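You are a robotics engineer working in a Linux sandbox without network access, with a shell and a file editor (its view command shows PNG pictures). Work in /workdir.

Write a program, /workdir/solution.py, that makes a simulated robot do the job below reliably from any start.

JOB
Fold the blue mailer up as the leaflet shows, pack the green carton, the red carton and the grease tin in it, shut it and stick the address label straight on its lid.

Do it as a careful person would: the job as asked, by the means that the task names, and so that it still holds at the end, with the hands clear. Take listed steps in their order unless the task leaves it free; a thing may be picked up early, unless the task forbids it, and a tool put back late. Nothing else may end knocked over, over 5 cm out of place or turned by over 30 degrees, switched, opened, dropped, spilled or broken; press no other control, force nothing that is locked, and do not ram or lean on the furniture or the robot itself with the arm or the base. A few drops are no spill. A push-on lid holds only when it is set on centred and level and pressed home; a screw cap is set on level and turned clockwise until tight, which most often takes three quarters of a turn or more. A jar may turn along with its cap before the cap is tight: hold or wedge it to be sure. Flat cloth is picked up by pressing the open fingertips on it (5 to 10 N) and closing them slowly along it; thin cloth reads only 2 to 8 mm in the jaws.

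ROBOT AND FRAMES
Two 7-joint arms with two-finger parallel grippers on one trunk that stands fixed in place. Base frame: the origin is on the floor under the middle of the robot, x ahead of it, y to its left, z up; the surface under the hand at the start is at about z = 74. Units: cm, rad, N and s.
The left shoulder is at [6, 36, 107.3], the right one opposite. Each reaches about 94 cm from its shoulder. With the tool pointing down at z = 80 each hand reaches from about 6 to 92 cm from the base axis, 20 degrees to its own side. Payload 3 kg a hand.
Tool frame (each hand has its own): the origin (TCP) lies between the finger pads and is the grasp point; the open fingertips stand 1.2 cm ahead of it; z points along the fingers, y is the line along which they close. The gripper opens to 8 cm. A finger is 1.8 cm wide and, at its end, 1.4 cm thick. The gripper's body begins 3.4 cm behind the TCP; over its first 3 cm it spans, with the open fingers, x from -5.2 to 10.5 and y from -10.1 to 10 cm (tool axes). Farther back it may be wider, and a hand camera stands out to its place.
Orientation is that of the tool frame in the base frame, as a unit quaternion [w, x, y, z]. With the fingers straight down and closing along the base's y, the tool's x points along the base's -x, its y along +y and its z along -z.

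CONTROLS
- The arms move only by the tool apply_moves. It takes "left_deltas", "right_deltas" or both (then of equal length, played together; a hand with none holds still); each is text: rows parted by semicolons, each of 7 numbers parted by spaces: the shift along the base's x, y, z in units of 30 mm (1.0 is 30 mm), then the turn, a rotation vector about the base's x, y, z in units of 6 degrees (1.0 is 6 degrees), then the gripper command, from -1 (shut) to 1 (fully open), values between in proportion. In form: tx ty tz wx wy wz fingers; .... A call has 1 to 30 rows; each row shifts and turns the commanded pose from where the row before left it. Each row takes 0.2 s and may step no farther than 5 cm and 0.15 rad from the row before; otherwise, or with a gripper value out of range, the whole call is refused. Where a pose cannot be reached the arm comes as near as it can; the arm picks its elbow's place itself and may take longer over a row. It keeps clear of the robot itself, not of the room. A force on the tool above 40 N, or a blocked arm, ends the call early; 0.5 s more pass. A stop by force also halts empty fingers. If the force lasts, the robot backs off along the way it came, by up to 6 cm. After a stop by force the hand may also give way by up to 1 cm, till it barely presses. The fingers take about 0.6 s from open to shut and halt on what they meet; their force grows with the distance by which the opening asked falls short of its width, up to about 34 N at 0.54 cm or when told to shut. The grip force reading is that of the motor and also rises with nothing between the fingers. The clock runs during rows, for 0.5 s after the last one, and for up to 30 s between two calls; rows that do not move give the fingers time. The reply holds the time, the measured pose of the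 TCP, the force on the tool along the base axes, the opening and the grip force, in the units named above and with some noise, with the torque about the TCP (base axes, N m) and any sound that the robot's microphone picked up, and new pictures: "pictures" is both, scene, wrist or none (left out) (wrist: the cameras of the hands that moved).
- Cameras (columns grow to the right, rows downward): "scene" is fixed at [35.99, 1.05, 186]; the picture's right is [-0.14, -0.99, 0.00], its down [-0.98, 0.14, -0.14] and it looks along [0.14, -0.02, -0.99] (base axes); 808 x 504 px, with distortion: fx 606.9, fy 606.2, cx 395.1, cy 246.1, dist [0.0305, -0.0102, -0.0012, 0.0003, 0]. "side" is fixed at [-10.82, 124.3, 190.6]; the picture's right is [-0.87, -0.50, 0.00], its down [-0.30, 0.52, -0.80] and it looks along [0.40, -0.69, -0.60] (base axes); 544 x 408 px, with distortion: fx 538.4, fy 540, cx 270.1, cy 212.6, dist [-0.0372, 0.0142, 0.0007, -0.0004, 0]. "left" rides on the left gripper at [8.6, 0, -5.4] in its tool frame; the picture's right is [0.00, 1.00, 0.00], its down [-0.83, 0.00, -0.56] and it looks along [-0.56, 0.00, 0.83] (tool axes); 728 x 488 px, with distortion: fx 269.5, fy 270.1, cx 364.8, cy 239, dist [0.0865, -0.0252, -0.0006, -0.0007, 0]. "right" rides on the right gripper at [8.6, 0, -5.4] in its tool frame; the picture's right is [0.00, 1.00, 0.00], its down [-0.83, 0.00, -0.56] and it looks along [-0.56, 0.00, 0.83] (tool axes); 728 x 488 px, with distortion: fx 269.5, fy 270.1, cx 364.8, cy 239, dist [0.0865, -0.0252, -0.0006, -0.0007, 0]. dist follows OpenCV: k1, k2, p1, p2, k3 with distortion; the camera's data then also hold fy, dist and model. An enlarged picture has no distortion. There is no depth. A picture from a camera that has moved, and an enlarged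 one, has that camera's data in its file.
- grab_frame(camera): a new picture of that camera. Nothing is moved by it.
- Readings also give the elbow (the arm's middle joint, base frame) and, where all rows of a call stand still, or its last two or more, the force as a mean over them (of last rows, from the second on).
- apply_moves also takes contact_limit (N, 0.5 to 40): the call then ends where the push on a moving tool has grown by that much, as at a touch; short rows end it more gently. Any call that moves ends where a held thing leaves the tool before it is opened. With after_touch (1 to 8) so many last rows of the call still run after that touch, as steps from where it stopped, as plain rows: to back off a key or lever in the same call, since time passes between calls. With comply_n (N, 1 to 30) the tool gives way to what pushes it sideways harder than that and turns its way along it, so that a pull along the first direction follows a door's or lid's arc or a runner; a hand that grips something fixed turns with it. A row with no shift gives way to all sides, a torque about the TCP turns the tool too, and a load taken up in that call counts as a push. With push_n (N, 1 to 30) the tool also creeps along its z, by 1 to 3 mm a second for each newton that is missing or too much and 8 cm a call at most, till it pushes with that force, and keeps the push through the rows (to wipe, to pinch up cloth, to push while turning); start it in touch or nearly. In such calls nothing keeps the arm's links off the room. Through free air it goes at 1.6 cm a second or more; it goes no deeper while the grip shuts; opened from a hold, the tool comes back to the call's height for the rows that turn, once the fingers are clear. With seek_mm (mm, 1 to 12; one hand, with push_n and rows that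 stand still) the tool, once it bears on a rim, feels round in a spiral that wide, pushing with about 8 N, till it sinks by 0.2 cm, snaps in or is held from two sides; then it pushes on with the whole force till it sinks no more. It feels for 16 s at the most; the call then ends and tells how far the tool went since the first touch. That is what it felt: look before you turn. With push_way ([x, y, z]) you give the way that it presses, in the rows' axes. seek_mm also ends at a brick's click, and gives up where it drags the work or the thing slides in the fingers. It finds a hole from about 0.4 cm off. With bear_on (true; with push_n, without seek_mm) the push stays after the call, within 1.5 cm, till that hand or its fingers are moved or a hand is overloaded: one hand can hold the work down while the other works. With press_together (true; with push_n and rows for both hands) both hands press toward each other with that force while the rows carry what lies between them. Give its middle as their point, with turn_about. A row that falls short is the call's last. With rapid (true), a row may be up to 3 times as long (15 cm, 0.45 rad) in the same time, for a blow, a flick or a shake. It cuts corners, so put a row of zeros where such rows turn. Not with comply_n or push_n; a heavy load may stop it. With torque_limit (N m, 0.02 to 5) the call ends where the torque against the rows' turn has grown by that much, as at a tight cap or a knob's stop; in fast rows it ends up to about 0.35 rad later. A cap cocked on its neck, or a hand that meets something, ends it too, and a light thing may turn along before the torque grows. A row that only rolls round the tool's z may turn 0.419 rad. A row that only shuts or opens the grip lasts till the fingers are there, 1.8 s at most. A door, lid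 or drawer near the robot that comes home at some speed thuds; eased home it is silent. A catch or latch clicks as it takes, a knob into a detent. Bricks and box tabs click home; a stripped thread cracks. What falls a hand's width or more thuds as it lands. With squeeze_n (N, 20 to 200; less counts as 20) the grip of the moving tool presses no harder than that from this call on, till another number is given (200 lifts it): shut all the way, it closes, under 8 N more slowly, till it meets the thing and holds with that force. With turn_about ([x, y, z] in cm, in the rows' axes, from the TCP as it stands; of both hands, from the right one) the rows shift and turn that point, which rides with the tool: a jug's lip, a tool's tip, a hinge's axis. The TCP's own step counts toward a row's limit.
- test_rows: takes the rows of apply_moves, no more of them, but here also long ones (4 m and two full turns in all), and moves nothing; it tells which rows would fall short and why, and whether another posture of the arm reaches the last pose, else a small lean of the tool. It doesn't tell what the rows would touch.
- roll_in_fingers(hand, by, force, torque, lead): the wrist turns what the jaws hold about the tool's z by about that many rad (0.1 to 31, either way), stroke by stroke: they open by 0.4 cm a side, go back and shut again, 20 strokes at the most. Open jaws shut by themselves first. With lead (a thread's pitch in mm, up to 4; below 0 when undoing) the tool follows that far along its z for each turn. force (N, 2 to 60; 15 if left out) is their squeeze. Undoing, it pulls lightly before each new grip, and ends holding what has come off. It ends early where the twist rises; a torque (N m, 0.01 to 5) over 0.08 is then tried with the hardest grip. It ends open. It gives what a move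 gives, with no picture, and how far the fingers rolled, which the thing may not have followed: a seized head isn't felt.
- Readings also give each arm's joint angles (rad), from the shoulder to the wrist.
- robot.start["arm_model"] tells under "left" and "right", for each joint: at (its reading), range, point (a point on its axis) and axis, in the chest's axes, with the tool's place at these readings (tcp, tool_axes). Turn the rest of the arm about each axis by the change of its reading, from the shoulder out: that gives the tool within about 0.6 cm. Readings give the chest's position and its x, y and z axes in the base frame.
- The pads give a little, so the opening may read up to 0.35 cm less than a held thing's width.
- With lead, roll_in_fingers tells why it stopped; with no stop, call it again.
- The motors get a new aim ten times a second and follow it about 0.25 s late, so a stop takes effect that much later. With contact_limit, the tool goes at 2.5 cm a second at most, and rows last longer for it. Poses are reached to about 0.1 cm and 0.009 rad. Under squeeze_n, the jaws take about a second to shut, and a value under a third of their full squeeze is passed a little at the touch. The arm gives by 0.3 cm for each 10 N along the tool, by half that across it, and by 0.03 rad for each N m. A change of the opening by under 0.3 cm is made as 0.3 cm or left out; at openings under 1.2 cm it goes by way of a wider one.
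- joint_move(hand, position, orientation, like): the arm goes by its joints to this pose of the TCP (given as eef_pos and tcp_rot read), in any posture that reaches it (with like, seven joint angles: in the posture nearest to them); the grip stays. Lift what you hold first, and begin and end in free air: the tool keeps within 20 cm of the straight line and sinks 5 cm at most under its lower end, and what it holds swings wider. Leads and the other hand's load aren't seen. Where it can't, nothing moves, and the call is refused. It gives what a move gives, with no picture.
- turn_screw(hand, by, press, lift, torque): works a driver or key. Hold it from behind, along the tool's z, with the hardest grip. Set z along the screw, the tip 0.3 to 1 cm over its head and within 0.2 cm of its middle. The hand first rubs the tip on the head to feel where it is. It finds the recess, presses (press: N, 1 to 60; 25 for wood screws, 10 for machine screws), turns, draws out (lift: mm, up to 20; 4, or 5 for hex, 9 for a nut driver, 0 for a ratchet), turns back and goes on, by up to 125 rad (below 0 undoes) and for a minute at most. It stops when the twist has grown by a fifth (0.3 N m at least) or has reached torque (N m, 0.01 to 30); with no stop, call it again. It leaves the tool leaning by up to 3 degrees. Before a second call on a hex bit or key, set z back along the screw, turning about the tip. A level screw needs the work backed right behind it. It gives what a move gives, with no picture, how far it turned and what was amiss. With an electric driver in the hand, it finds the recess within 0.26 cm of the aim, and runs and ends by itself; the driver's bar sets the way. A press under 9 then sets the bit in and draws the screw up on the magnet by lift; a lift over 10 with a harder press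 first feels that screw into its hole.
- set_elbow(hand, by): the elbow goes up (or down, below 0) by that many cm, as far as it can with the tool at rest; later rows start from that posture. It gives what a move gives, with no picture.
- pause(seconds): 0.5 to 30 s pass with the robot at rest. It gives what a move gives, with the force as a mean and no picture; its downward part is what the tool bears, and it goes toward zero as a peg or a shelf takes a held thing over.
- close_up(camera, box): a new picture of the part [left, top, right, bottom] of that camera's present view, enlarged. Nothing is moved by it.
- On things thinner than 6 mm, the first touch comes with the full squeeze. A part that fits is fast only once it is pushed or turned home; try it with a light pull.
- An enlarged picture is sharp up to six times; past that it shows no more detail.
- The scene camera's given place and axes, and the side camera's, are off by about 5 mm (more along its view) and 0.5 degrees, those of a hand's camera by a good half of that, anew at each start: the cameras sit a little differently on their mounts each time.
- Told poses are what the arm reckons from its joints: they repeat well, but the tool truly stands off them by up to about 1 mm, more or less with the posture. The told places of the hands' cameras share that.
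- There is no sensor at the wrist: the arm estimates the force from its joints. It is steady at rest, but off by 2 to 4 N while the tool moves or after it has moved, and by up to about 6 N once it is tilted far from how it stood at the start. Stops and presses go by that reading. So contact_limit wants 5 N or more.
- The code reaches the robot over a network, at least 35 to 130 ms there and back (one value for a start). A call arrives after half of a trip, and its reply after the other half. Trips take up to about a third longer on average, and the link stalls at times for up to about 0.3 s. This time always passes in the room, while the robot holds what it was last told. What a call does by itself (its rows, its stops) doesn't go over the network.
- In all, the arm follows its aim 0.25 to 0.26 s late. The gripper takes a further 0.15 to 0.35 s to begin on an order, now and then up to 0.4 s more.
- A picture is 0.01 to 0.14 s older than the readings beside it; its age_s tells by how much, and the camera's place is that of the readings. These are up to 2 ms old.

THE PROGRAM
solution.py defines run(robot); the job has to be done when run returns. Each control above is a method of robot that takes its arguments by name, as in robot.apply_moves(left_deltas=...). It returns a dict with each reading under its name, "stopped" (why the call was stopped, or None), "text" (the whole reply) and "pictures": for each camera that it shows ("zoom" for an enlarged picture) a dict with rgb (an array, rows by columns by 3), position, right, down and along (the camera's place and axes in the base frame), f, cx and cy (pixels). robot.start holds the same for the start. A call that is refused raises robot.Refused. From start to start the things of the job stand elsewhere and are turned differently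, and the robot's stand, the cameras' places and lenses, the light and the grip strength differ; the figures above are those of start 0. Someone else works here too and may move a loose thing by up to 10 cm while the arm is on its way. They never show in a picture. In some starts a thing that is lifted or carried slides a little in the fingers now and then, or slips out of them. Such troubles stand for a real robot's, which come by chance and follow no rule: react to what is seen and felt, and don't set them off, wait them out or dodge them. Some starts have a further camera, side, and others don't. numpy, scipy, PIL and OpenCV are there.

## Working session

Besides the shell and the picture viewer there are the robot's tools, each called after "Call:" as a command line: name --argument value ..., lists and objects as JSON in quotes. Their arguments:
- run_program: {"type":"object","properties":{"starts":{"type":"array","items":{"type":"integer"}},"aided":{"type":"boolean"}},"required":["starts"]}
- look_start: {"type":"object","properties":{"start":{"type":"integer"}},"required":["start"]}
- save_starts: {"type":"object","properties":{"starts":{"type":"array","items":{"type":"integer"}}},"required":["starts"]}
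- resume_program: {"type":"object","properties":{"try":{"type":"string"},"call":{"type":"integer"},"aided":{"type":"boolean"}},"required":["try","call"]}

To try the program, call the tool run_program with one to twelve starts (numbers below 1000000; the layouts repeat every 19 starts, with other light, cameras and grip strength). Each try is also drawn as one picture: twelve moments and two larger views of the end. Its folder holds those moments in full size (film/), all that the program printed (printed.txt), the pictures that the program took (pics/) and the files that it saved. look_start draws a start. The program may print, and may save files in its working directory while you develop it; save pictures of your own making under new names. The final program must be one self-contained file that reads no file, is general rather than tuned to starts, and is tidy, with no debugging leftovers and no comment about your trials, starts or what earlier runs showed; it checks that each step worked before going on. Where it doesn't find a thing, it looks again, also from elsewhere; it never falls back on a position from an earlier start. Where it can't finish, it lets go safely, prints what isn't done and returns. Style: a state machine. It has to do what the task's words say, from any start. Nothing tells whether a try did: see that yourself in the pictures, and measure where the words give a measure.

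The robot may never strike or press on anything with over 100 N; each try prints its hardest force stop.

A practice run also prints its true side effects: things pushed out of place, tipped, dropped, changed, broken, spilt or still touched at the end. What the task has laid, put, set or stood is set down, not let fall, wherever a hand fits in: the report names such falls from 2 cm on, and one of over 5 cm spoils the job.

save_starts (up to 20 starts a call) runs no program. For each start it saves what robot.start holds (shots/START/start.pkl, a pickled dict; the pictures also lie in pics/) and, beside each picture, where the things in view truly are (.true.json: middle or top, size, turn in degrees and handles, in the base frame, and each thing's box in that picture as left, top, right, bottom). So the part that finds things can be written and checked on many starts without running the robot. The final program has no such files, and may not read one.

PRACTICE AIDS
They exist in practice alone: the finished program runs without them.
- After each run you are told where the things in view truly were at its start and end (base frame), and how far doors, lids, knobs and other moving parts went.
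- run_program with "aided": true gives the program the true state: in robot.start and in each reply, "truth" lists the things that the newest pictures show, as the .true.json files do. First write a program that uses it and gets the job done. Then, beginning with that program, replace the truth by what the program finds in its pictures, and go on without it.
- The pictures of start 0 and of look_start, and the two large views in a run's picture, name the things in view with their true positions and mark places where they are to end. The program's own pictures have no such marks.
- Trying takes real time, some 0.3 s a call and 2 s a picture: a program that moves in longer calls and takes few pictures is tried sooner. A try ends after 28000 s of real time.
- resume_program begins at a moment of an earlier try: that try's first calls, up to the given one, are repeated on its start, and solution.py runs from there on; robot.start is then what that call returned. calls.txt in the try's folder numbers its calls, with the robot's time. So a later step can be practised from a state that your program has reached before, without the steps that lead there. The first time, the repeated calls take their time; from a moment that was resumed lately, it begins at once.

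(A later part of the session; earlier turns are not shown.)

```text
truly, parts that move: blue mailer right outer wall turns from 90 (shut) to 0 (open) degrees: -0 at the start, -0 to 90.4 on the way, 89.6 at the end; blue mailer right wall top turns from 90 (shut) to 0 (open) degrees: 0 at the start, 0 to 98.7 on the way, 82.4 at the end; blue mailer right front ear turns from 90 (shut) to 0 (open) degrees: -0 at the start, -27.3 to 134.9 on the way, 89.5 at the end; blue mailer right inner wall turns from 90 (shut) to 0 (open) degrees: 0 at the start, 0 to 110.9 on the way, 97 at the end; blue mailer right back ear turns from 90 (shut) to 0 (open) degrees: 0 at the start, -1.2 to 144.9 on the way, 89.5 at the end; blue mailer front wall turns from 90 (shut) to 0 (open) degrees: 0 at the start, 0 to 146.3 on the way, 89.4 at the end; blue mailer back wall turns from 90 (shut) to 0 (open) degrees: -0 at the start, -0 to 91.1 on the way, 90.9 at the end; blue mailer left lid wing turns from 90 (shut) to 0 (open) degrees: 0 at the start, 0 to 160.8 on the way, 94.6 at the end

start 76: the program ran to its end; ended at 733 s after 389 calls; force stops 0; side effects: none; picture: runs/130_start76/film.png
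truly, at the start (base frame, cm): blue mailer middle [46.0, 2.8, 74.1], turned -73.0 degrees; green carton middle [63.1, 35.1, 75.6], turned -100.0 degrees; blue mailer inside top [46.3, 2.9, 74.3], turned -73.0 degrees; red carton middle [55.4, 36.4, 75.6], turned -100.0 degrees; grease tin middle [47.9, 37.7, 75.6], turned -100.0 degrees; address label middle [48.1, -36.6, 81.5], turned -85.0 degrees; blue mailer left inner wall middle [39.8, 22.6, 74.1], turned to 0.0 degrees (shut 90.0, open 0.0); blue mailer left wall top middle [40.9, 19.1, 74.1], turned to 0.0 degrees (shut 90.0, open 0.0); blue mailer right outer wall middle [49.9, -9.9, 74.1], turned to -0.0 degrees (shut 90.0, open 0.0); order board middle [55.2, 36.5, 74.4], turned -100.0 degrees; blue mailer right wall top middle [51.1, -13.6, 74.1], turned to 0.0 degrees (shut 90.0, open 0.0); blue mailer left outer wall middle [42.0, 15.4, 74.1], turned to -0.0 degrees (shut 90.0, open 0.0); blue mailer left back ear middle [50.9, 16.9, 74.1], turned to 0.0 degrees (shut 90.0, open 0.0); blue mailer right front ear middle [41.0, -11.4, 74.1], turned to -0.0 degrees (shut 90.0, open 0.0); blue mailer right back ear middle [58.1, -6.0, 74.1], turned to 0.0 degrees (shut 90.0, open 0.0); blue mailer right inner wall middle [52.2, -17.1, 74.1], turned to 0.0 degrees (shut 90.0, open 0.0)
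truly, at the end (base frame, cm): blue mailer middle [56.5, 0.4, 74.1], turned -89.0 degrees; green carton middle [57.1, -2.6, 75.1], turned 0.0 degrees; blue mailer inside top [56.9, 0.4, 74.3], turned -89.0 degrees; red carton middle [57.2, 3.4, 75.1], turned 1.0 degrees; grease tin middle [56.2, 0.2, 76.7], turned 81.0 degrees; address label middle [56.8, -1.5, 81.0], turned -88.0 degrees; label feeder middle [52.4, -36.2, 77.7], turned -85.0 degrees; order board middle [55.2, 36.5, 74.4], turned -100.0 degrees; orange towel middle [64.7, 56.0, 75.9], its own corners [[61.8, 51.2, 74.3], [56.1, 59.6, 74.3], [59.7, 60.9, 78.0], [77.1, 47.6, 74.3]], 36% lying open; teal swim shirt middle [68.7, -57.9, 77.2], its own corners (two of the hem, then the upper outer ends) [[76.6, -57.4, 74.1], [69.4, -58.3, 74.1], [63.8, -48.1, 74.1], [74.2, -65.6, 74.1]], the middle of its top edge [60.3, -55.7, 74.5], 21% lying open; blue mailer left wall top middle [56.4, 9.9, 81.1], turned to 81.4 degrees (shut 90.0, open 0.0); blue mailer right wall top middle [56.7, -9.1, 81.1], turned to 82.9 degrees (shut 90.0, open 0.0); blue mailer left outer wall middle [56.3, 10.2, 77.6], turned to 89.7 degrees (shut 90.0, open 0.0); blue mailer left back ear middle [59.4, 9.9, 77.4], turned to 89.5 degrees (shut 90.0, open 0.0); blue mailer left inner wall middle [56.4, 9.5, 77.8], turned to 98.0 degrees (shut 90.0, open 0.0); blue mailer left lid wing middle [56.5, 8.9, 78.3], turned to 93.6 degrees (shut 90.0, open 0.0)
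truly, parts that move: blue mailer left inner wall turns from 90 (shut) to 0 (open) degrees: 0 at the start, 0 to 109.7 on the way, 98 at the end; blue mailer left wall top turns from 90 (shut) to 0 (open) degrees: 0 at the start, -0.5 to 96.3 on the way, 81.4 at the end; blue mailer right outer wall turns from 90 (shut) to 0 (open) degrees: -0 at the start, -0 to 90.4 on the way, 89.6 at the end; blue mailer right wall top turns from 90 (shut) to 0 (open) degrees: 0 at the start, 0 to 98 on the way, 82.9 at the end; blue mailer left outer wall turns from 90 (shut) to 0 (open) degrees: -0 at the start, -0 to 90.4 on the way, 89.7 at the end; blue mailer left back ear turns from 90 (shut) to 0 (open) degrees: 0 at the start, -2.8 to 137.9 on the way, 89.5 at the end; blue mailer right front ear turns from 90 (shut) to 0 (open) degrees: -0 at the start, -27.4 to 133 on the way, 89.5 at the end; blue mailer right back ear turns from 90 (shut) to 0 (open) degrees: 0 at the start, -1.2 to 145.3 on the way, 89.5 at the end

start 77: the program ran to its end; ended at 759 s after 390 calls; force stops 0; side effects: none; picture: runs/130_start77/film.png
truly, at the start (base frame, cm): blue mailer middle [43.3, -1.0, 74.1], turned -92.0 degrees; green carton middle [49.1, 29.9, 75.6], turned -87.0 degrees; blue mailer inside top [43.7, -1.1, 74.3], turned -92.0 degrees; red carton middle [41.3, 29.5, 75.6], turned -87.0 degrees; grease tin middle [33.7, 29.2, 75.6], turned -87.0 degrees; address label middle [39.4, -39.9, 81.5], turned -73.0 degrees; blue mailer right lid wing middle [60.9, -13.1, 74.1], turned to 0.0 degrees (shut 90.0, open 0.0); blue mailer right back ear middle [51.8, -13.4, 74.1], turned to 0.0 degrees (shut 90.0, open 0.0); orange towel middle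 [59.8, 51.0, 75.9], its own corners [[56.8, 46.2, 74.3], [51.2, 54.6, 74.3], [54.7, 55.9, 78.0], [72.1, 42.5, 74.3]], 36% lying open; order board middle [41.1, 29.5, 74.4], turned -87.0 degrees; blue mailer left inner wall middle [44.2, 19.7, 74.1], turned to 0.0 degrees (shut 90.0, open 0.0); blue mailer lid middle [61.3, -1.8, 74.1], turned to -0.0 degrees (shut 90.0, open 0.0); blue mailer tuck flap middle [69.9, -2.2, 74.1], turned to -0.0 degrees (shut 90.0, open 0.0); blue mailer left wall top middle [44.0, 16.0, 74.1], turned to 0.0 degrees (shut 90.0, open 0.0); blue mailer right wall top middle [42.6, -18.1, 74.1], turned to 0.0 degrees (shut 90.0, open 0.0); mailer leaflet middle [88.8, -7.0, 87.3], turned -79.0 degrees
truly, at the end (base frame, cm): blue mailer middle [56.3, 0.2, 74.1], turned -91.0 degrees; green carton middle [57.0, -2.7, 75.1], turned -1.0 degrees; blue mailer inside top [56.7, 0.2, 74.3], turned -91.0 degrees; red carton middle [57.0, 3.2, 75.1], turned -2.0 degrees; grease tin middle [56.3, 0.2, 76.7], turned 91.0 degrees; address label middle [56.5, -1.8, 81.0], turned -92.0 degrees; label feeder middle [43.5, -38.6, 77.7], turned -73.0 degrees; orange towel middle [59.8, 51.0, 75.9], its own corners [[56.8, 46.2, 74.3], [51.2, 54.6, 74.3], [54.7, 55.9, 78.0], [72.1, 42.5, 74.3]], 36% lying open; order board middle [41.1, 29.5, 74.4], turned -87.0 degrees; blue mailer left wall top middle [56.5, 9.8, 81.1], turned to 82.7 degrees (shut 90.0, open 0.0); blue mailer right wall top middle [56.1, -9.3, 81.1], turned to 83.3 degrees (shut 90.0, open 0.0); teal swim shirt middle [63.7, -62.9, 77.2], its own corners (two of the hem, then the upper outer ends) [[71.6, -62.5, 74.1], [64.4, -63.3, 74.1], [58.8, -53.1, 74.1], [69.2, -70.6, 74.1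]], the middle of its top edge [55.3, -60.7, 74.5], 21% lying open; blue mailer left outer wall middle [56.5, 10.1, 77.6], turned to 89.6 degrees (shut 90.0, open 0.0); blue mailer right outer wall middle [56.1, -9.6, 77.6], turned to 89.6 degrees (shut 90.0, open 0.0); blue mailer left inner wall middle [56.5, 9.4, 77.7], turned to 96.7 degrees (shut 90.0, open 0.0); blue mailer left back ear middle [59.6, 9.7, 77.4], turned to 89.5 degrees (shut 90.0, open 0.0)
truly, parts that move: blue mailer right lid wing turns from 90 (shut) to 0 (open) degrees: 0 at the start, 0 to 159.8 on the way, 92.2 at the end; blue mailer right back ear turns from 90 (shut) to 0 (open) degrees: 0 at the start, -1.2 to 145.3 on the way, 89.5 at the end; blue mailer left inner wall turns from 90 (shut) to 0 (open) degrees: 0 at the start, 0 to 107.4 on the way, 96.7 at the end; blue mailer lid turns from 90 (shut) to 0 (open) degrees: -0 at the start, -2.1 to 91.5 on the way, 91.5 at the end; blue mailer tuck flap turns from 90 (shut) to 0 (open) degrees: -0 at the start, -0 to 119.8 on the way, 88.2 at the end; blue mailer left wall top turns from 90 (shut) to 0 (open) degrees: 0 at the start, -0.5 to 98.1 on the way, 82.7 at the end; blue mailer right wall top turns from 90 (shut) to 0 (open) degrees: 0 at the start, 0 to 98.2 on the way, 83.3 at the end; blue mailer right inner wall turns from 90 (shut) to 0 (open) degrees: 0 at the start, 0 to 104.8 on the way, 96 at the end

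start 78: the program ran to its end; ended at 756 s after 385 calls; force stops 0; side effects: none; picture: runs/130_start78/film.png
truly, at the start (base frame, cm): blue mailer middle [50.7, -6.4, 74.1], turned -97.0 degrees; green carton middle [51.4, 27.6, 75.6], turned 86.0 degrees; blue mailer inside top [51.1, -6.5, 74.3], turned -97.0 degrees; red carton middle [59.2, 27.0, 75.6], turned 86.0 degrees; grease tin middle [66.8, 26.4, 75.6], turned 86.0 degrees; address label middle [62.2, -43.7, 81.5], turned -81.0 degrees; blue mailer right wall top middle [48.8, -23.4, 74.1], turned to 0.0 degrees (shut 90.0, open 0.0); blue mailer right outer wall middle [49.2, -19.6, 74.1], turned to -0.0 degrees (shut 90.0, open 0.0); order board middle [59.4, 26.9, 74.4], turned 86.0 degrees; blue mailer right inner wall middle [48.4, -27.1, 74.1], turned to 0.0 degrees (shut 90.0, open 0.0); blue mailer right back ear middle [58.3, -19.4, 74.1], turned to 0.0 degrees (shut 90.0, open 0.0); blue mailer right front ear middle [40.5, -17.3, 74.1], turned to -0.0 degrees (shut 90.0, open 0.0); blue mailer left inner wall middle [53.1, 14.3, 74.1], turned to 0.0 degrees (shut 90.0, open 0.0); blue mailer right lid wing middle [67.4, -19.7, 74.1], turned to 0.0 degrees (shut 90.0, open 0.0); blue mailer back wall middle [59.8, -7.5, 74.1], turned to -0.0 degrees (shut 90.0, open 0.0); blue mailer left wall top middle [52.7, 10.6, 74.1], turned to 0.0 degrees (shut 90.0, open 0.0)
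truly, at the end (base frame, cm): blue mailer middle [57.4, -1.7, 74.1], turned -89.0 degrees; green carton middle [57.9, -4.7, 75.1], turned -179.0 degrees; blue mailer inside top [57.8, -1.7, 74.3], turned -89.0 degrees; red carton middle [58.0, 1.2, 75.1], turned -179.0 degrees; grease tin middle [57.2, -1.8, 76.7], turned -92.0 degrees; address label middle [57.7, -3.6, 81.0], turned -89.0 degrees; label feeder middle [66.5, -43.0, 77.7], turned -81.0 degrees; order board middle [59.4, 26.9, 74.4], turned 86.0 degrees; orange towel middle [74.7, 46.0, 75.9], its own corners [[71.8, 41.2, 74.3], [66.1, 49.6, 74.3], [69.7, 50.9, 78.0], [87.1, 37.6, 74.3]], 36% lying open; blue mailer right wall top middle [57.6, -11.2, 81.0], turned to 92.4 degrees (shut 90.0, open 0.0); blue mailer right outer wall middle [57.6, -11.6, 77.6], turned to 89.6 degrees (shut 90.0, open 0.0); blue mailer right lid wing middle [57.7, -10.3, 78.3], turned to 92.3 degrees (shut 90.0, open 0.0); blue mailer left wall top middle [57.2, 7.8, 81.1], turned to 89.2 degrees (shut 90.0, open 0.0); blue mailer right front ear middle [54.4, -11.3, 77.5], turned to 89.5 degrees (shut 90.0, open 0.0); blue mailer right inner wall middle [57.6, -10.9, 77.6], turned to 87.0 degrees (shut 90.0, open 0.0); blue mailer right back ear middle [60.7, -11.2, 77.4], turned to 89.5 degrees (shut 90.0, open 0.0)
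truly, parts that move: blue mailer right wall top turns from 90 (shut) to 0 (open) degrees: 0 at the start, 0 to 98 on the way, 92.4 at the end; blue mailer right outer wall turns from 90 (shut) to 0 (open) degrees: -0 at the start, -0 to 90.4 on the way, 89.6 at the end; blue mailer right inner wall turns from 90 (shut) to 0 (open) degrees: 0 at the start, 0 to 107.2 on the way, 87 at the end; blue mailer right back ear turns from 90 (shut) to 0 (open) degrees: 0 at the start, -1.2 to 144.2 on the way, 89.5 at the end; blue mailer right front ear turns from 90 (shut) to 0 (open) degrees: -0 at the start, -25 to 134.8 on the way, 89.5 at the end; blue mailer left inner wall turns from 90 (shut) to 0 (open) degrees: 0 at the start, 0 to 106.9 on the way, 90 at the end; blue mailer right lid wing turns from 90 (shut) to 0 (open) degrees: 0 at the start, 0 to 159.3 on the way, 92.3 at the end; blue mailer back wall turns from 90 (shut) to 0 (open) degrees: -0 at the start, -0.1 to 91.1 on the way, 91 at the end

start 79: the program ran to its end; ended at 731 s after 390 calls; force stops 0; side effects: none; picture: runs/130_start79/film.png
truly, at the start (base frame, cm): blue mailer middle [35.5, 7.5, 74.1], turned -100.0 degrees; green carton middle [50.4, 41.0, 75.6], turned -81.0 degrees; blue mailer inside top [35.9, 7.5, 74.3], turned -100.0 degrees; red carton middle [42.7, 39.8, 75.6], turned -81.0 degrees; grease tin middle [35.2, 38.7, 75.6], turned -81.0 degrees; address label middle [45.2, -31.0, 81.5], turned -99.0 degrees; blue mailer tuck flap middle [61.8, 2.8, 74.1], turned to -0.0 degrees (shut 90.0, open 0.0); blue mailer right lid wing middle [51.3, -6.7, 74.1], turned to 0.0 degrees (shut 90.0, open 0.0); blue mailer lid middle [53.3, 4.4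, 74.1], turned to -0.0 degrees (shut 90.0, open 0.0); blue mailer right back ear middle [42.3, -5.9, 74.1], turned to 0.0 degrees (shut 90.0, open 0.0); blue mailer back wall middle [44.5, 5.9, 74.1], turned to -0.0 degrees (shut 90.0, open 0.0); blue mailer left lid wing middle [55.3, 15.4, 74.1], turned to 0.0 degrees (shut 90.0, open 0.0); order board middle [42.5, 39.8, 74.4], turned -81.0 degrees; mailer leaflet middle [90.4, 7.3, 87.3], turned -98.0 degrees; blue mailer left back ear middle [46.5, 17.8, 74.1], turned to 0.0 degrees (shut 90.0, open 0.0); label feeder middle [49.5, -31.6, 77.7], turned -99.0 degrees
truly, at the end (base frame, cm): blue mailer middle [57.1, 0.1, 74.1], turned -90.0 degrees; green carton middle [57.7, -2.9, 75.1], turned 0.0 degrees; blue mailer inside top [57.5, 0.1, 74.3], turned -90.0 degrees; red carton middle [57.8, 3.1, 75.1], turned 0.0 degrees; grease tin middle [57.0, 0.0, 76.7], turned 98.0 degrees; address label middle [57.2, -1.9, 81.0], turned -90.0 degrees; label feeder middle [49.5, -31.6, 77.7], turned -99.0 degrees; teal swim shirt middle [63.7, -52.9, 77.2], its own corners (two of the hem, then the upper outer ends) [[71.6, -52.5, 74.1], [64.4, -53.3, 74.1], [58.8, -43.1, 74.1], [69.2, -60.6, 74.1]], the middle of its top edge [55.3, -50.7, 74.5], 21% lying open; order board middle [42.5, 39.8, 74.4], turned -81.0 degrees; blue mailer left wall top middle [57.1, 9.6, 81.1], turned to 81.1 degrees (shut 90.0, open 0.0); blue mailer right wall top middle [57.0, -9.5, 81.1], turned to 82.0 degrees (shut 90.0, open 0.0); orange towel middle [59.8, 61.0, 75.9], its own corners [[56.8, 56.2, 74.3], [51.2, 64.6, 74.3], [54.7, 65.9, 78.0], [72.1, 52.5, 74.3]], 36% lying open; blue mailer left outer wall middle [57.1, 9.9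, 77.6], turned to 89.7 degrees (shut 90.0, open 0.0); blue mailer right outer wall middle [57.0, -9.8, 77.6], turned to 89.7 degrees (shut 90.0, open 0.0); blue mailer left inner wall middle [57.1, 9.2, 77.8], turned to 98.2 degrees (shut 90.0, open 0.0); blue mailer right lid wing middle [57.2, -8.6, 78.3], turned to 91.0 degrees (shut 90.0, open 0.0)
truly, parts that move: blue mailer tuck flap turns from 90 (shut) to 0 (open) degrees: -0 at the start, -0 to 119 on the way, 88.2 at the end; blue mailer right lid wing turns from 90 (shut) to 0 (open) degrees: 0 at the start, 0 to 158.4 on the way, 91 at the end; blue mailer lid turns from 90 (shut) to 0 (open) degrees: -0 at the start, -2.1 to 91.5 on the way, 91.5 at the end; blue mailer right back ear turns from 90 (shut) to 0 (open) degrees: 0 at the start, -1.2 to 143.8 on the way, 89.5 at the end; blue mailer back wall turns from 90 (shut) to 0 (open) degrees: -0 at the start, -0 to 91.1 on the way, 90.9 at the end; blue mailer left lid wing turns from 90 (shut) to 0 (open) degrees: 0 at the start, 0 to 159 on the way, 93.8 at the end; blue mailer left back ear turns from 90 (shut) to 0 (open) degrees: 0 at the start, -2.8 to 141.1 on the way, 89.5 at the end; blue mailer left inner wall turns from 90 (shut) to 0 (open) degrees: 0 at the start, 0 to 108.8 on the way, 98.2 at the end

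start 80: the program ran to its end; ended at 801 s after 412 calls; force stops 1, the hardest at 40 N; side effects: none; picture: runs/130_start80/film.png
truly, at the start (base frame, cm): blue mailer middle [41.6, -3.1, 74.1], turned -74.0 degrees; green carton middle [48.9, 30.4, 75.6], turned 96.0 degrees; blue mailer inside top [42.0, -3.0, 74.3], turned -74.0 degrees; red carton middle [56.7, 31.3, 75.6], turned 96.0 degrees; grease tin middle [64.2, 32.1, 75.6], turned 96.0 degrees; address label middle [45.9, -39.7, 81.5], turned -90.0 degrees; blue mailer right back ear middle [53.6, -12.1, 74.1], turned to 0.0 degrees (shut 90.0, open 0.0); order board middle [56.9, 31.3, 74.4], turned 96.0 degrees; blue mailer right outer wall middle [45.4, -15.8, 74.1], turned to -0.0 degrees (shut 90.0, open 0.0); blue mailer right lid wing middle [62.1, -8.8, 74.1], turned to 0.0 degrees (shut 90.0, open 0.0); blue mailer right wall top middle [46.5, -19.5, 74.1], turned to 0.0 degrees (shut 90.0, open 0.0); blue mailer right inner wall middle [47.5, -23.0, 74.1], turned to 0.0 degrees (shut 90.0, open 0.0); blue mailer back wall middle [50.4, -0.5, 74.1], turned to -0.0 degrees (shut 90.0, open 0.0); blue mailer lid middle [59.0, 2.0, 74.1], turned to -0.0 degrees (shut 90.0, open 0.0); blue mailer right front ear middle [36.4, -17.1, 74.1], turned to -0.0 degrees (shut 90.0, open 0.0); blue mailer left lid wing middle [55.8, 12.8, 74.1], turned to 0.0 degrees (shut 90.0, open 0.0)
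truly, at the end (base frame, cm): blue mailer middle [56.8, 0.2, 74.1], turned -87.0 degrees; green carton middle [57.4, -2.8, 75.1], turned -177.0 degrees; blue mailer inside top [57.2, 0.3, 74.3], turned -87.0 degrees; red carton middle [57.3, 3.2, 75.1], turned -177.0 degrees; grease tin middle [56.3, 0.2, 76.7], turned -81.0 degrees; address label middle [56.4, -1.8, 81.0], turned -87.0 degrees; label feeder middle [50.1, -39.8, 77.7], turned -90.0 degrees; order board middle [56.9, 31.3, 74.4], turned 96.0 degrees; orange towel middle [64.7, 51.0, 75.9], its own corners [[61.8, 46.2, 74.3], [56.1, 54.6, 74.3], [59.7, 55.9, 78.0], [77.1, 42.6, 74.3]], 36% lying open; blue mailer left wall top middle [56.3, 9.7, 81.1], turned to 87.8 degrees (shut 90.0, open 0.0); blue mailer right wall top middle [57.3, -9.3, 81.0], turned to 92.6 degrees (shut 90.0, open 0.0); teal swim shirt middle [68.7, -62.9, 77.2], its own corners (two of the hem, then the upper outer ends) [[76.6, -62.4, 74.1], [69.4, -63.3, 74.1], [63.8, -53.1, 74.1], [74.2, -70.6, 74.1]], the middle of its top edge [60.3, -60.7, 74.5], 21% lying open; blue mailer left outer wall middle [56.3, 10.1, 77.6], turned to 89.6 degrees (shut 90.0, open 0.0); blue mailer left back ear middle [59.4, 9.9, 77.4], turned to 89.5 degrees (shut 90.0, open 0.0); blue mailer right outer wall middle [57.3, -9.6, 77.6], turned to 89.6 degrees (shut 90.0, open 0.0); blue mailer left inner wall middle [56.3, 9.4, 77.7], turned to 91.6 degrees (shut 90.0, open 0.0)
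truly, parts that move: blue mailer right back ear turns from 90 (shut) to 0 (open) degrees: 0 at the start, -1.2 to 145.3 on the way, 89.5 at the end; blue mailer right outer wall turns from 90 (shut) to 0 (open) degrees: -0 at the start, -0 to 90.4 on the way, 89.6 at the end; blue mailer right lid wing turns from 90 (shut) to 0 (open) degrees: 0 at the start, 0 to 157.6 on the way, 91.5 at the end; blue mailer right wall top turns from 90 (shut) to 0 (open) degrees: 0 at the start, 0 to 97.8 on the way, 92.6 at the end; blue mailer right inner wall turns from 90 (shut) to 0 (open) degrees: 0 at the start, 0 to 104.6 on the way, 86.8 at the end; blue mailer back wall turns from 90 (shut) to 0 (open) degrees: -0 at the start, -0 to 91.1 on the way, 90.9 at the end; blue mailer lid turns from 90 (shut) to 0 (open) degrees: -0 at the start, -2 to 91.5 on the way, 91.5 at the end; blue mailer right front ear turns from 90 (shut) to 0 (open) degrees: -0 at the start, -26.6 to 134.9 on the way, 89.5 at the end
side_wall: stopped in row 3 (left hand): the force on the tool passed its limit at 40 N (the readings are from after the stop); the commanded pose is now the measured one

start 81: the program ran to its end; ended at 724 s after 388 calls; force stops 0; side effects: none; picture: runs/130_start81/film.png
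truly, at the start (base frame, cm): blue mailer middle [46.9, 9.5, 74.1], turned -95.0 degrees; green carton middle [51.8, 42.3, 75.6], turned 82.0 degrees; blue mailer inside top [47.3, 9.4, 74.3], turned -95.0 degrees; red carton middle [59.5, 41.3, 75.6], turned 82.0 degrees; grease tin middle [67.0, 40.2, 75.6], turned 82.0 degrees; address label middle [48.2, -30.2, 81.5], turned -97.0 degrees; blue mailer right back ear middle [54.8, -3.3, 74.1], turned to 0.0 degrees (shut 90.0, open 0.0); blue mailer right outer wall middle [45.8, -3.8, 74.1], turned to -0.0 degrees (shut 90.0, open 0.0); blue mailer right wall top middle [45.5, -7.6, 74.1], turned to 0.0 degrees (shut 90.0, open 0.0); blue mailer back wall middle [56.0, 8.7, 74.1], turned to -0.0 degrees (shut 90.0, open 0.0); blue mailer right inner wall middle [45.1, -11.3, 74.1], turned to 0.0 degrees (shut 90.0, open 0.0); blue mailer right lid wing middle [63.9, -3.3, 74.1], turned to 0.0 degrees (shut 90.0, open 0.0); blue mailer right front ear middle [37.0, -1.7, 74.1], turned to -0.0 degrees (shut 90.0, open 0.0); blue mailer left inner wall middle [48.6, 30.2, 74.1], turned to 0.0 degrees (shut 90.0, open 0.0); blue mailer lid middle [64.9, 8.0, 74.1], turned to -0.0 degrees (shut 90.0, open 0.0); blue mailer left wall top middle [48.3, 26.5, 74.1], turned to 0.0 degrees (shut 90.0, open 0.0)
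truly, at the end (base frame, cm): blue mailer middle [56.6, 0.2, 74.1], turned -91.0 degrees; green carton middle [57.2, -2.8, 75.1], turned 178.0 degrees; blue mailer inside top [57.0, 0.2, 74.3], turned -91.0 degrees; red carton middle [57.4, 3.1, 75.1], turned 179.0 degrees; grease tin middle [56.2, 0.1, 76.7], turned -100.0 degrees; address label middle [56.9, -1.6, 81.0], turned -90.0 degrees; label feeder middle [52.5, -30.7, 77.7], turned -97.0 degrees; order board middle [59.7, 41.2, 74.4], turned 82.0 degrees; teal swim shirt middle [68.7, -52.9, 77.2], its own corners (two of the hem, then the upper outer ends) [[76.6, -52.4, 74.1], [69.4, -53.3, 74.1], [63.8, -43.1, 74.1], [74.2, -60.6, 74.1]], the middle of its top edge [60.3, -50.7, 74.5], 21% lying open; blue mailer left wall top middle [56.8, 9.7, 81.1], turned to 82.1 degrees (shut 90.0, open 0.0); blue mailer right wall top middle [56.5, -9.3, 81.1], turned to 84.0 degrees (shut 90.0, open 0.0); orange towel middle [64.7, 61.0, 75.9], its own corners [[61.8, 56.2, 74.3], [56.1, 64.6, 74.3], [59.7, 65.9, 78.0], [77.1, 52.6, 74.3]], 36% lying open; blue mailer left outer wall middle [56.8, 10.1, 77.6], turned to 89.7 degrees (shut 90.0, open 0.0); blue mailer right outer wall middle [56.5, -9.6, 77.6], turned to 89.6 degrees (shut 90.0, open 0.0); blue mailer left inner wall middle [56.8, 9.3, 77.7], turned to 97.2 degrees (shut 90.0, open 0.0); blue mailer left lid wing middle [56.9, 8.8, 78.3], turned to 93.1 degrees (shut 90.0, open 0.0)
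truly, parts that move: blue mailer right back ear turns from 90 (shut) to 0 (open) degrees: 0 at the start, -1.2 to 143.7 on the way, 89.5 at the end; blue mailer right outer wall turns from 90 (shut) to 0 (open) degrees: -0 at the start, -0 to 90.4 on the way, 89.6 at the end; blue mailer right wall top turns from 90 (shut) to 0 (open) degrees: 0 at the start, 0 to 98 on the way, 84 at the end; blue mailer back wall turns from 90 (shut) to 0 (open) degrees: -0 at the start, -0 to 91.1 on the way, 90.9 at the end; blue mailer right inner wall turns from 90 (shut) to 0 (open) degrees: 0 at the start, 0 to 100.7 on the way, 95.3 at the end; blue mailer right lid wing turns from 90 (shut) to 0 (open) degrees: 0 at the start, 0 to 157.8 on the way, 91.3 at the end; blue mailer right front ear turns from 90 (shut) to 0 (open) degrees: -0 at the start, -27.9 to 133.4 on the way, 89.5 at the end; blue mailer left inner wall turns from 90 (shut) to 0 (open) degrees: 0 at the start, 0 to 109.8 on the way, 97.2 at the end

start 82: the program ran to its end; ended at 742 s after 389 calls; force stops 1, the hardest at 40 N; side effects: none; picture: runs/130_start82/film.png
truly, at the start (base frame, cm): blue mailer middle [56.3, 16.5, 74.1], turned -111.0 degrees; green carton middle [83.4, 45.9, 75.6], turned -93.0 degrees; blue mailer inside top [56.7, 16.4, 74.3], turned -111.0 degrees; red carton middle [75.6, 46.3, 75.6], turned -93.0 degrees; grease tin middle [68.0, 46.6, 75.6], turned -93.0 degrees; address label middle [63.2, -23.8, 81.5], turned -121.0 degrees; blue mailer right inner wall middle [48.9, -2.9, 74.1], turned to 0.0 degrees (shut 90.0, open 0.0); blue mailer right wall top middle [50.2, 0.6, 74.1], turned to 0.0 degrees (shut 90.0, open 0.0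); blue mailer right outer wall middle [51.6, 4.1, 74.1], turned to -0.0 degrees (shut 90.0, open 0.0); blue mailer left front ear middle [52.3, 30.9, 74.1], turned to -0.0 degrees (shut 90.0, open 0.0); blue mailer right back ear middle [60.4, 2.1, 74.1], turned to 0.0 degrees (shut 90.0, open 0.0); blue mailer right front ear middle [43.7, 8.5, 74.1], turned to -0.0 degrees (shut 90.0, open 0.0); blue mailer right lid wing middle [69.1, -0.5, 74.1], turned to 0.0 degrees (shut 90.0, open 0.0); blue mailer left inner wall middle [63.8, 35.9, 74.1], turned to 0.0 degrees (shut 90.0, open 0.0); blue mailer left wall top middle [62.5, 32.5, 74.1], turned to 0.0 degrees (shut 90.0, open 0.0); blue mailer left outer wall middle [61.1, 28.9, 74.1], turned to -0.0 degrees (shut 90.0, open 0.0)
truly, at the end (base frame, cm): blue mailer middle [56.4, 0.3, 74.1], turned -89.0 degrees; green carton middle [57.1, -2.7, 75.1], turned 0.0 degrees; blue mailer inside top [56.8, 0.3, 74.3], turned -89.0 degrees; red carton middle [57.2, 3.3, 75.1], turned 1.0 degrees; grease tin middle [56.3, 0.3, 76.7], turned 88.0 degrees; address label middle [56.6, -3.4, 81.0], turned -107.0 degrees; label feeder middle [66.9, -26.0, 77.7], turned -121.0 degrees; order board middle [75.4, 46.3, 74.4], turned -93.0 degrees; blue mailer left wall top middle [56.2, 9.8, 81.1], turned to 90.4 degrees (shut 90.0, open 0.0); blue mailer right wall top middle [56.5, -9.3, 81.1], turned to 83.3 degrees (shut 90.0, open 0.0); teal swim shirt middle [83.7, -47.9, 77.2], its own corners (two of the hem, then the upper outer ends) [[91.6, -47.4, 74.1], [84.4, -48.3, 74.1], [78.8, -38.1, 74.1], [89.2, -55.6, 74.1]], the middle of its top edge [75.3, -45.7, 74.5], 21% lying open; blue mailer left outer wall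 middle [56.2, 10.1, 77.6], turned to 89.6 degrees (shut 90.0, open 0.0); blue mailer right outer wall middle [56.6, -9.6, 77.6], turned to 89.6 degrees (shut 90.0, open 0.0); blue mailer left back ear middle [59.3, 9.8, 77.4], turned to 89.5 degrees (shut 90.0, open 0.0); blue mailer left lid wing middle [56.4, 8.8, 78.3], turned to 93.1 degrees (shut 90.0, open 0.0); blue mailer left inner wall middle [56.2, 9.4, 77.7], turned to 89.0 degrees (shut 90.0, open 0.0)
truly, parts that move: blue mailer right inner wall turns from 90 (shut) to 0 (open) degrees: 0 at the start, 0 to 111.8 on the way, 96.1 at the end; blue mailer right wall top turns from 90 (shut) to 0 (open) degrees: 0 at the start, 0 to 97.8 on the way, 83.3 at the end; blue mailer right outer wall turns from 90 (shut) to 0 (open) degrees: -0 at the start, -0 to 90.4 on the way, 89.6 at the end; blue mailer left front ear turns from 90 (shut) to 0 (open) degrees: -0 at the start, -24 to 131.2 on the way, 89.5 at the end; blue mailer right back ear turns from 90 (shut) to 0 (open) degrees: 0 at the start, -1.2 to 146 on the way, 89.5 at the end; blue mailer right front ear turns from 90 (shut) to 0 (open) degrees: -0 at the start, -24 to 134.3 on the way, 89.5 at the end; blue mailer right lid wing turns from 90 (shut) to 0 (open) degrees: 0 at the start, 0 to 157.4 on the way, 92.1 at the end; blue mailer left inner wall turns from 90 (shut) to 0 (open) degrees: 0 at the start, 0 to 109.2 on the way, 89 at the end
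take_label: stopped in row 25 (right hand): the force on the tool passed its limit at 40 N (the readings are from after the stop); the commanded pose is now the measured one
Not done: stick the label

start 83: the program ran to its end; ended at 758 s after 389 calls; force stops 0; side effects: none; picture: runs/130_start83/film.png
truly, at the start (base frame, cm): blue mailer middle [51.0, 11.7, 74.1], turned -63.0 degrees; green carton middle [58.7, 44.0, 75.6], turned 79.0 degrees; blue mailer inside top [51.3, 11.8, 74.3], turned -63.0 degrees; red carton middle [66.4, 42.6, 75.6], turned 79.0 degrees; grease tin middle [73.8, 41.1, 75.6], turned 79.0 degrees; address label middle [49.0, -30.4, 81.5], turned -67.0 degrees; blue mailer right outer wall middle [56.9, -0.2, 74.1], turned to -0.0 degrees (shut 90.0, open 0.0); blue mailer right wall top middle [58.6, -3.6, 74.1], turned to 0.0 degrees (shut 90.0, open 0.0); blue mailer right inner wall middle [60.3, -7.0, 74.1], turned to 0.0 degrees (shut 90.0, open 0.0); blue mailer right front ear middle [48.3, -3.1, 74.1], turned to -0.0 degrees (shut 90.0, open 0.0); blue mailer right back ear middle [64.4, 4.9, 74.1], turned to 0.0 degrees (shut 90.0, open 0.0); blue mailer left inner wall middle [41.7, 30.3, 74.1], turned to 0.0 degrees (shut 90.0, open 0.0); blue mailer left wall top middle [43.4, 27.0, 74.1], turned to 0.0 degrees (shut 90.0, open 0.0); blue mailer front wall middle [42.9, 7.6, 74.1], turned to 0.0 degrees (shut 90.0, open 0.0); blue mailer left outer wall middle [45.1, 23.6, 74.1], turned to -0.0 degrees (shut 90.0, open 0.0); blue mailer back wall middle [59.1, 15.7, 74.1], turned to -0.0 degrees (shut 90.0, open 0.0)
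truly, at the end (base frame, cm): blue mailer middle [57.2, -0.1, 74.1], turned -90.0 degrees; green carton middle [57.6, -3.1, 75.1], turned -180.0 degrees; red carton middle [57.7, 2.8, 75.1], turned 180.0 degrees; grease tin middle [56.8, -0.1, 76.7], turned -100.0 degrees; address label middle [57.3, -2.1, 81.0], turned -90.0 degrees; label feeder middle [52.9, -28.7, 77.7], turned -67.0 degrees; order board middle [66.6, 42.5, 74.4], turned 79.0 degrees; teal swim shirt middle [73.7, -52.9, 77.2], its own corners (two of the hem, then the upper outer ends) [[81.6, -52.5, 74.1], [74.4, -53.3, 74.1], [68.8, -43.1, 74.1], [79.2, -60.6, 74.1]], the middle of its top edge [65.3, -50.7, 74.5], 21% lying open; blue mailer right wall top middle [57.2, -9.6, 81.1], turned to 83.7 degrees (shut 90.0, open 0.0); blue mailer left wall top middle [57.1, 9.4, 81.1], turned to 86.0 degrees (shut 90.0, open 0.0); orange towel middle [69.8, 61.0, 75.9], its own corners [[66.8, 56.2, 74.3], [61.2, 64.6, 74.3], [64.7, 65.9, 78.0], [82.1, 52.5, 74.3]], 36% lying open; blue mailer right outer wall middle [57.2, -9.9, 77.6], turned to 89.6 degrees (shut 90.0, open 0.0); blue mailer left outer wall middle [57.1, 9.8, 77.6], turned to 89.6 degrees (shut 90.0, open 0.0); blue mailer right lid wing middle [57.4, -8.7, 78.3], turned to 91.0 degrees (shut 90.0, open 0.0); blue mailer right inner wall middle [57.2, -9.2, 77.7], turned to 95.6 degrees (shut 90.0, open 0.0); blue mailer left back ear middle [60.2, 9.4, 77.4], turned to 89.5 degrees (shut 90.0, open 0.0)
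truly, parts that move: blue mailer right outer wall turns from 90 (shut) to 0 (open) degrees: -0 at the start, -0 to 90.3 on the way, 89.6 at the end; blue mailer right wall top turns from 90 (shut) to 0 (open) degrees: 0 at the start, -0.1 to 98.4 on the way, 83.7 at the end; blue mailer right inner wall turns from 90 (shut) to 0 (open) degrees: 0 at the start, -0.1 to 111.2 on the way, 95.6 at the end; blue mailer right front ear turns from 90 (shut) to 0 (open) degrees: -0 at the start, -24.7 to 133.7 on the way, 89.5 at the end; blue mailer right back ear turns from 90 (shut) to 0 (open) degrees: 0 at the start, -1.2 to 142.6 on the way, 89.5 at the end; blue mailer left inner wall turns from 90 (shut) to 0 (open) degrees: 0 at the start, 0 to 112.7 on the way, 93.4 at the end; blue mailer left wall top turns from 90 (shut) to 0 (open) degrees: 0 at the start, -0.5 to 98.6 on the way, 86 at the end; blue mailer front wall turns from 90 (shut) to 0 (open) degrees: 0 at the start, 0 to 145.4 on the way, 89.4 at the end

start 84: the program ran to its end; ended at 766 s after 409 calls; force stops 0; side effects: none; picture: runs/130_start84/film.png
truly, at the start (base frame, cm): blue mailer middle [56.4, 8.1, 74.1], turned -94.0 degrees; green carton middle [58.7, 38.4, 75.6], turned -177.0 degrees; blue mailer inside top [56.8, 8.1, 74.3], turned -94.0 degrees; red carton middle [58.3, 46.2, 75.6], turned -177.0 degrees; grease tin middle [57.9, 53.8, 75.6], turned -177.0 degrees; address label middle [64.0, -29.9, 81.5], turned -85.0 degrees; order board middle [58.3, 46.4, 74.4], turned -177.0 degrees; blue mailer right back ear middle [64.5, -4.5, 74.1], turned to 0.0 degrees (shut 90.0, open 0.0); blue mailer left inner wall middle [58.0, 28.9, 74.1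], turned to 0.0 degrees (shut 90.0, open 0.0); blue mailer right wall top middle [55.2, -8.9, 74.1], turned to 0.0 degrees (shut 90.0, open 0.0); blue mailer right inner wall middle [54.9, -12.7, 74.1], turned to 0.0 degrees (shut 90.0, open 0.0); blue mailer right outer wall middle [55.5, -5.2, 74.1], turned to -0.0 degrees (shut 90.0, open 0.0); blue mailer right lid wing middle [73.6, -4.4, 74.1], turned to 0.0 degrees (shut 90.0, open 0.0); label feeder middle [68.3, -29.5, 77.7], turned -85.0 degrees; blue mailer left wall top middle [57.7, 25.1, 74.1], turned to 0.0 degrees (shut 90.0, open 0.0); blue mailer left outer wall middle [57.4, 21.4, 74.1], turned to -0.0 degrees (shut 90.0, open 0.0)
truly, at the end (base frame, cm): blue mailer middle [55.4, 0.2, 74.1], turned -92.0 degrees; green carton middle [56.0, -2.8, 75.1], turned 177.0 degrees; blue mailer inside top [55.8, 0.2, 74.3], turned -92.0 degrees; red carton middle [56.3, 3.1, 75.1], turned 178.0 degrees; grease tin middle [55.2, 0.2, 76.7], turned -1.0 degrees; address label middle [55.6, -1.8, 81.0], turned -92.0 degrees; label feeder middle [68.2, -29.5, 77.7], turned -85.0 degrees; order board middle [58.3, 46.4, 74.4], turned -177.0 degrees; blue mailer left wall top middle [55.8, 9.8, 81.1], turned to 82.4 degrees (shut 90.0, open 0.0); blue mailer right wall top middle [55.0, -9.3, 81.1], turned to 81.4 degrees (shut 90.0, open 0.0); teal swim shirt middle [78.7, -52.9, 77.2], its own corners (two of the hem, then the upper outer ends) [[86.6, -52.4, 74.1], [79.4, -53.3, 74.1], [73.8, -43.1, 74.1], [84.2, -60.6, 74.1]], the middle of its top edge [70.3, -50.7, 74.5], 21% lying open; blue mailer left outer wall middle [55.8, 10.1, 77.6], turned to 89.6 degrees (shut 90.0, open 0.0); blue mailer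 left inner wall middle [55.8, 9.4, 77.7], turned to 97.0 degrees (shut 90.0, open 0.0); blue mailer right outer wall middle [55.0, -9.6, 77.6], turned to 89.7 degrees (shut 90.0, open 0.0); blue mailer left back ear middle [58.9, 9.6, 77.4], turned to 89.5 degrees (shut 90.0, open 0.0); blue mailer left lid wing middle [55.9, 8.8, 78.3], turned to 93.3 degrees (shut 90.0, open 0.0)
truly, parts that move: blue mailer right back ear turns from 90 (shut) to 0 (open) degrees: 0 at the start, -1.2 to 144.5 on the way, 89.5 at the end; blue mailer left inner wall turns from 90 (shut) to 0 (open) degrees: 0 at the start, 0 to 109.5 on the way, 97 at the end; blue mailer right wall top turns from 90 (shut) to 0 (open) degrees: 0 at the start, 0 to 94 on the way, 81.4 at the end; blue mailer right inner wall turns from 90 (shut) to 0 (open) degrees: 0 at the start, 0 to 112.6 on the way, 98 at the end; blue mailer right outer wall turns from 90 (shut) to 0 (open) degrees: -0 at the start, -0 to 90.3 on the way, 89.7 at the end; blue mailer right lid wing turns from 90 (shut) to 0 (open) degrees: 0 at the start, 0 to 159.2 on the way, 92.2 at the end; blue mailer left wall top turns from 90 (shut) to 0 (open) degrees: 0 at the start, -0.5 to 98.2 on the way, 82.4 at the end; blue mailer left outer wall turns from 90 (shut) to 0 (open) degrees: -0 at the start, -0.3 to 90.4 on the way, 89.6 at the end
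place: the red carton has slipped out of the left hand
```

```bash
cd /workdir; sed -n 1855,2009p solution.py; tail -45 runs/130_start82/calls.txt | cut -c1-220
```

```text
        frame = self.approach(-1, [on_tuck_edge(25, 1, above=9).shifted(du=10), on_tuck_edge(25, 1, above=5)])
        self.go(frame, [on_tuck_edge(25, 2, above=1), on_tuck_edge(25, 3, above=0.2)]
                + [on_tuck_edge(tuck) for tuck in (30, 38, 46, 58, 70, 82)])
        self.go(frame, [astride_ridge(4, tuck, 0, slack) for tuck, slack in ((100, 0.8), (110, 0.5), (118, 0.1))])
        self.folds.update(lid=3.0, tuck=118.0)

    def take_ridge(self, lid, tuck):
        """Gets astride the tuck crease of a lid that has sprung half open."""
        tilt = 10.0
        first = astride_ridge(lid, tuck, tilt, 0.4, 0.7)
        frame = self.approach(-1, first.shifted(dz=7, jaws=8))
        self.go(frame, [first.shifted(dz=2, jaws=8), first]
                + [astride_ridge(lid + 3, tuck + (116 - tuck) * share, tilt, 0, 0.7 + 0.3 * share)
                   for share in (0.2, 0.4, 0.6, 0.8, 1)])
        self.folds['tuck'] = 116.0

    # -------- states: the label

    def take_label(self):
        """Bends up the end of the label that stands out from its feeder, pinches it and peels the label off."""
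        def pinch(v, z, jaws, rows):
            return label_pinch(0, v, z, 58, self.lean, jaws, rows)

        self.expect()
        if self.visits['take_label'] > 1 and self.label_clings():
            return 'stick_label'
        label = self.eyes.seek(LABEL, self.bench.label.top)
        if label and self.is_at_mailer(label.top):
            return 'smooth_label'
        if not label or abs(label.top[2] - TABLE - FEEDER_TOP) > 1:
            raise Trouble('the label is not seen on its feeder')
        # Close to the shoulder the hand has to come in from the side; after a failure it takes the other way.
        self.lean = 35.0 * ((label.top[0] < 43.5) == self.visits['take_label'] % 2)
        self.go(label_frame(label), tips_at((0, 4, 17), tool(0, -35), 3), **FAST)
        feeder = self.follow_label(label)
        self.go(feeder, [label_pinch(0, 1, 16, 58, self.lean or -35, 3, 1), pinch(-4.6, 11, 4.5, 1)], **FAST)
        self.follow_label(label)
        under = [pinch(-4.8, 8, 5.2, 2), pinch(-4.5, 5.3, 5.2, 2), pinch(-2.55, 5.3, 5.2, 4), pinch(-2.55, 6.5, 5.2, 4)]
        lift = [pinch(-2.55 + 0.4 * t ** 2, 6.5 + 1.6 * t, 5.2 - 3.7 * t, 2) for t in np.arange(1, 7) / 6]
        self.go(feeder, under + lift + [pinch(-2.15, 8.1, 0, 5)])
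        self.arms.confirm_hold('right', 'label', *LABEL_IN_JAWS)
        self.go(feeder, [pinch(-1.4, 11, 0, 6), pinch(2, 16, 0, 8)])
        return 'stick_label'

    def label_clings(self):
        """Shuts the jaws, and so takes hold of the label again if it is glued to a finger."""
        self.arms.move({'right': [self.arms.aim['right'].using(0, 8)]})
        with suppress(Trouble):
            self.arms.confirm_hold('right', 'label', *LABEL_IN_JAWS)
        return 'right' in self.arms.held

    def follow_label(self, before):
        """The label's frame, if it is still where it was."""
        label = self.eyes.find(LABEL, before.top, ['right'])
        if not label or label_frame(label).offset_from(label_frame(before), 4) > 1.2:
            raise Trouble('the label is not where it was')
        return label_frame(label)

    def stick_label(self):
        """Lays the label's free end on the lid, pins it there and lets go of the other end."""
        if 'right' not in self.arms.held:
            return 'take_label'
        held, pitch = Pinched(self.lean, 0.0, 0.0, 5.0), 35 + 0.43 * self.lean
        shown = label_pinch(LABEL_U, -4, 13.5, pitch, held.lean, 0)
        watch = tips_at((LABEL_U, 5, 14), tool(105, 27), 2.4)
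        pin = tips_at((LABEL_U, 3, RIM), tool(105, 25 + 0.29 * held.lean), 2.4, corner=(0.85, 0, TIP))
        frame = self.approach(1, [label_pinch(LABEL_U, -4, 18, 58, held.lean, 0, 1), shown])
        self.go(frame, aid=[tips_at((-12, 8, 22), tool(135), 2.4), watch])
        held = self.eyes.find_held_label('right', 'left', held)
        lay, leave = label_laid(held, pitch)
        self.go(frame, aid=pin.shifted(0, 2, 3))
        frame = self.approach(1, lay[0].shifted(dz=1.3))
        self.go(frame, lay[:2])
        del self.arms.held['right']                             # from here on the glue holds it
        self.go(frame, lay[2:])
        self.go(frame, aid=[pin.shifted(dz=1, rows=3), pin.shifted(dz=0.2, rows=3), pin.shifted(dz=-0.35, rows=6)])
        self.go(frame, leave)
        self.go(frame, [leave[-1].shifted(0, -3, 5), tips_at((16, -6, 22), tool(0), 1.5)],
                [pin.shifted(dz=1, rows=3), pin.shifted(dz=7)])
        self.stand_back()
        return 'smooth_label'

    def smooth_label(self):
        """Dabs the label down along its length, and presses the lid home beside it."""
        label = self.label_on_lid()
        dabs = [tips_at((-label.x, label.y + v, RIM), tool(-90), 2.2) for v in (3, 0, -3)]
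        frame = self.approach(-1, dabs[0].shifted(dz=7))
        self.go(frame, [dab.shifted(dz=dz, rows=rows) for dab in dabs
                        for dz, rows in ((2, 2), (0.35, 3), (-0.25, 4), (0.35, 3), (2, 2))])
        touch = tips_at((-label.x, -4.1, RIM), tool(-90), 8)
        frame = self.approach(-1, touch.shifted(dz=9))
        self.go(frame, [touch.shifted(dz=4), touch.shifted(dz=0.4, rows=6), touch.shifted(dz=-1.0, rows=5)])
        self.arms.wait(5)
        self.go(frame, [touch.shifted(dz=0.4, rows=4), touch.shifted(dz=9)])
        self.stand_back()
        return 'inspect'

    def label_on_lid(self):
        """The label's place, turn and height in the mailer's frame."""
        label = self.eyes.seek(LABEL, self.mailer.to_base((LABEL_U, 0, RIM)))
        if not label or not self.is_at_mailer(label.top):
            raise Trouble('the label is not seen on the lid')
        return Stuck(*self.mailer.from_base(label.top), wrap(label.yaw - self.mailer.yaw, -90, 180))

    def inspect(self):
        label = self.label_on_lid()
        if label.z > RIM + 0.35:                                # the lid or the label still stands up
            return 'smooth_label'
        if abs(label.turn) < 6 and abs(label.x) < 5.8 and abs(label.y) < 1.6:
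            self.tick_off('stick the label')
        return 'done'

    # -------- states: when something goes wrong

    def recover(self):
        """Takes the hands away, sees how things stand, and goes back to the step."""
        self.withdraw(keep=(*SLOTS, 'label'))
        if self.mailer:
            self.stand_back(in_doubt=True)
        return self.interrupted

    def withdraw(self, keep=()):
        """Sets down and lets go of all but the things to keep, and backs the hands out to their parks."""
        arms = self.arms
        arms.settle(HANDS)
        for hand, hold in list(arms.held.items()):
            if hold.name not in (*keep, 'tuck flap'):
                with suppress(Trouble):
                    depth = arms.tips(hand)[2] - TABLE - 0.5
                    arms.touch_down(hand, arms.aim[hand].shifted(dz=-depth), max(depth / 30, 0.2))
        ways = {}
        for hand in HANDS:
            here = arms.aim[hand]
            if hand not in arms.held or arms.held[hand].name not in keep:
                here = here.using(min(arms.opening(hand) + 2, 8), 4)
            if self.mailer and arms.tips(hand)[2] < TABLE + 30:
                ways[hand] = way_out(here, self.mailer.facing(1 if hand == 'right' else -1))
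        for leg in range(3):
            try:
                arms.move({hand: [way[leg]] for hand, way in ways.items()}, step=2)
            except Trouble:
                arms.settle(HANDS)
        arms.park()
        arms.settle(HANDS)


def run(robot):
    job = Job(robot)
    try:
        job.run()
    finally:
        if job.to_do:
            with suppress(Trouble):
                job.withdraw()
            print('Not done:', ', '.join(job.to_do))
345 680.5 s apply_moves
346 683.6 s apply_moves
347 683.6 s close_up
348 683.7 s grab_frame
349 683.8 s grab_frame
350 688.0 s apply_moves
351 688.1 s grab_frame
352 689.2 s apply_moves
353 690.6 s apply_moves
354 690.6 s close_up
355 690.7 s grab_frame
356 690.8 s grab_frame
357 693.5 s apply_moves
358 695.6 s apply_moves
359 698.6 s apply_moves
360 703.0 s apply_moves
361 706.0 s apply_moves
362 709.3 s apply_moves
363 709.4 s close_up
364 709.5 s grab_frame
365 709.6 s grab_frame
366 710.0 s close_up
367 710.0 s grab_frame
368 710.1 s grab_frame
369 713.5 s apply_moves
370 713.5 s close_up
371 713.6 s grab_frame
372 713.7 s grab_frame
373 721.5 s apply_moves
374 724.5 s apply_moves
375 726.0 s apply_moves
376 726.0 s close_up
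377 726.1 s grab_frame
378 726.2 s grab_frame
379 729.7 s apply_moves
380 735.3 s pause
381 737.4 s apply_moves
382 740.4 s apply_moves
383 740.5 s close_up
384 740.6 s grab_frame
385 740.7 s grab_frame
386 741.0 s close_up
387 741.1 s grab_frame
388 741.2 s grab_frame
389 742.2 s apply_moves
```

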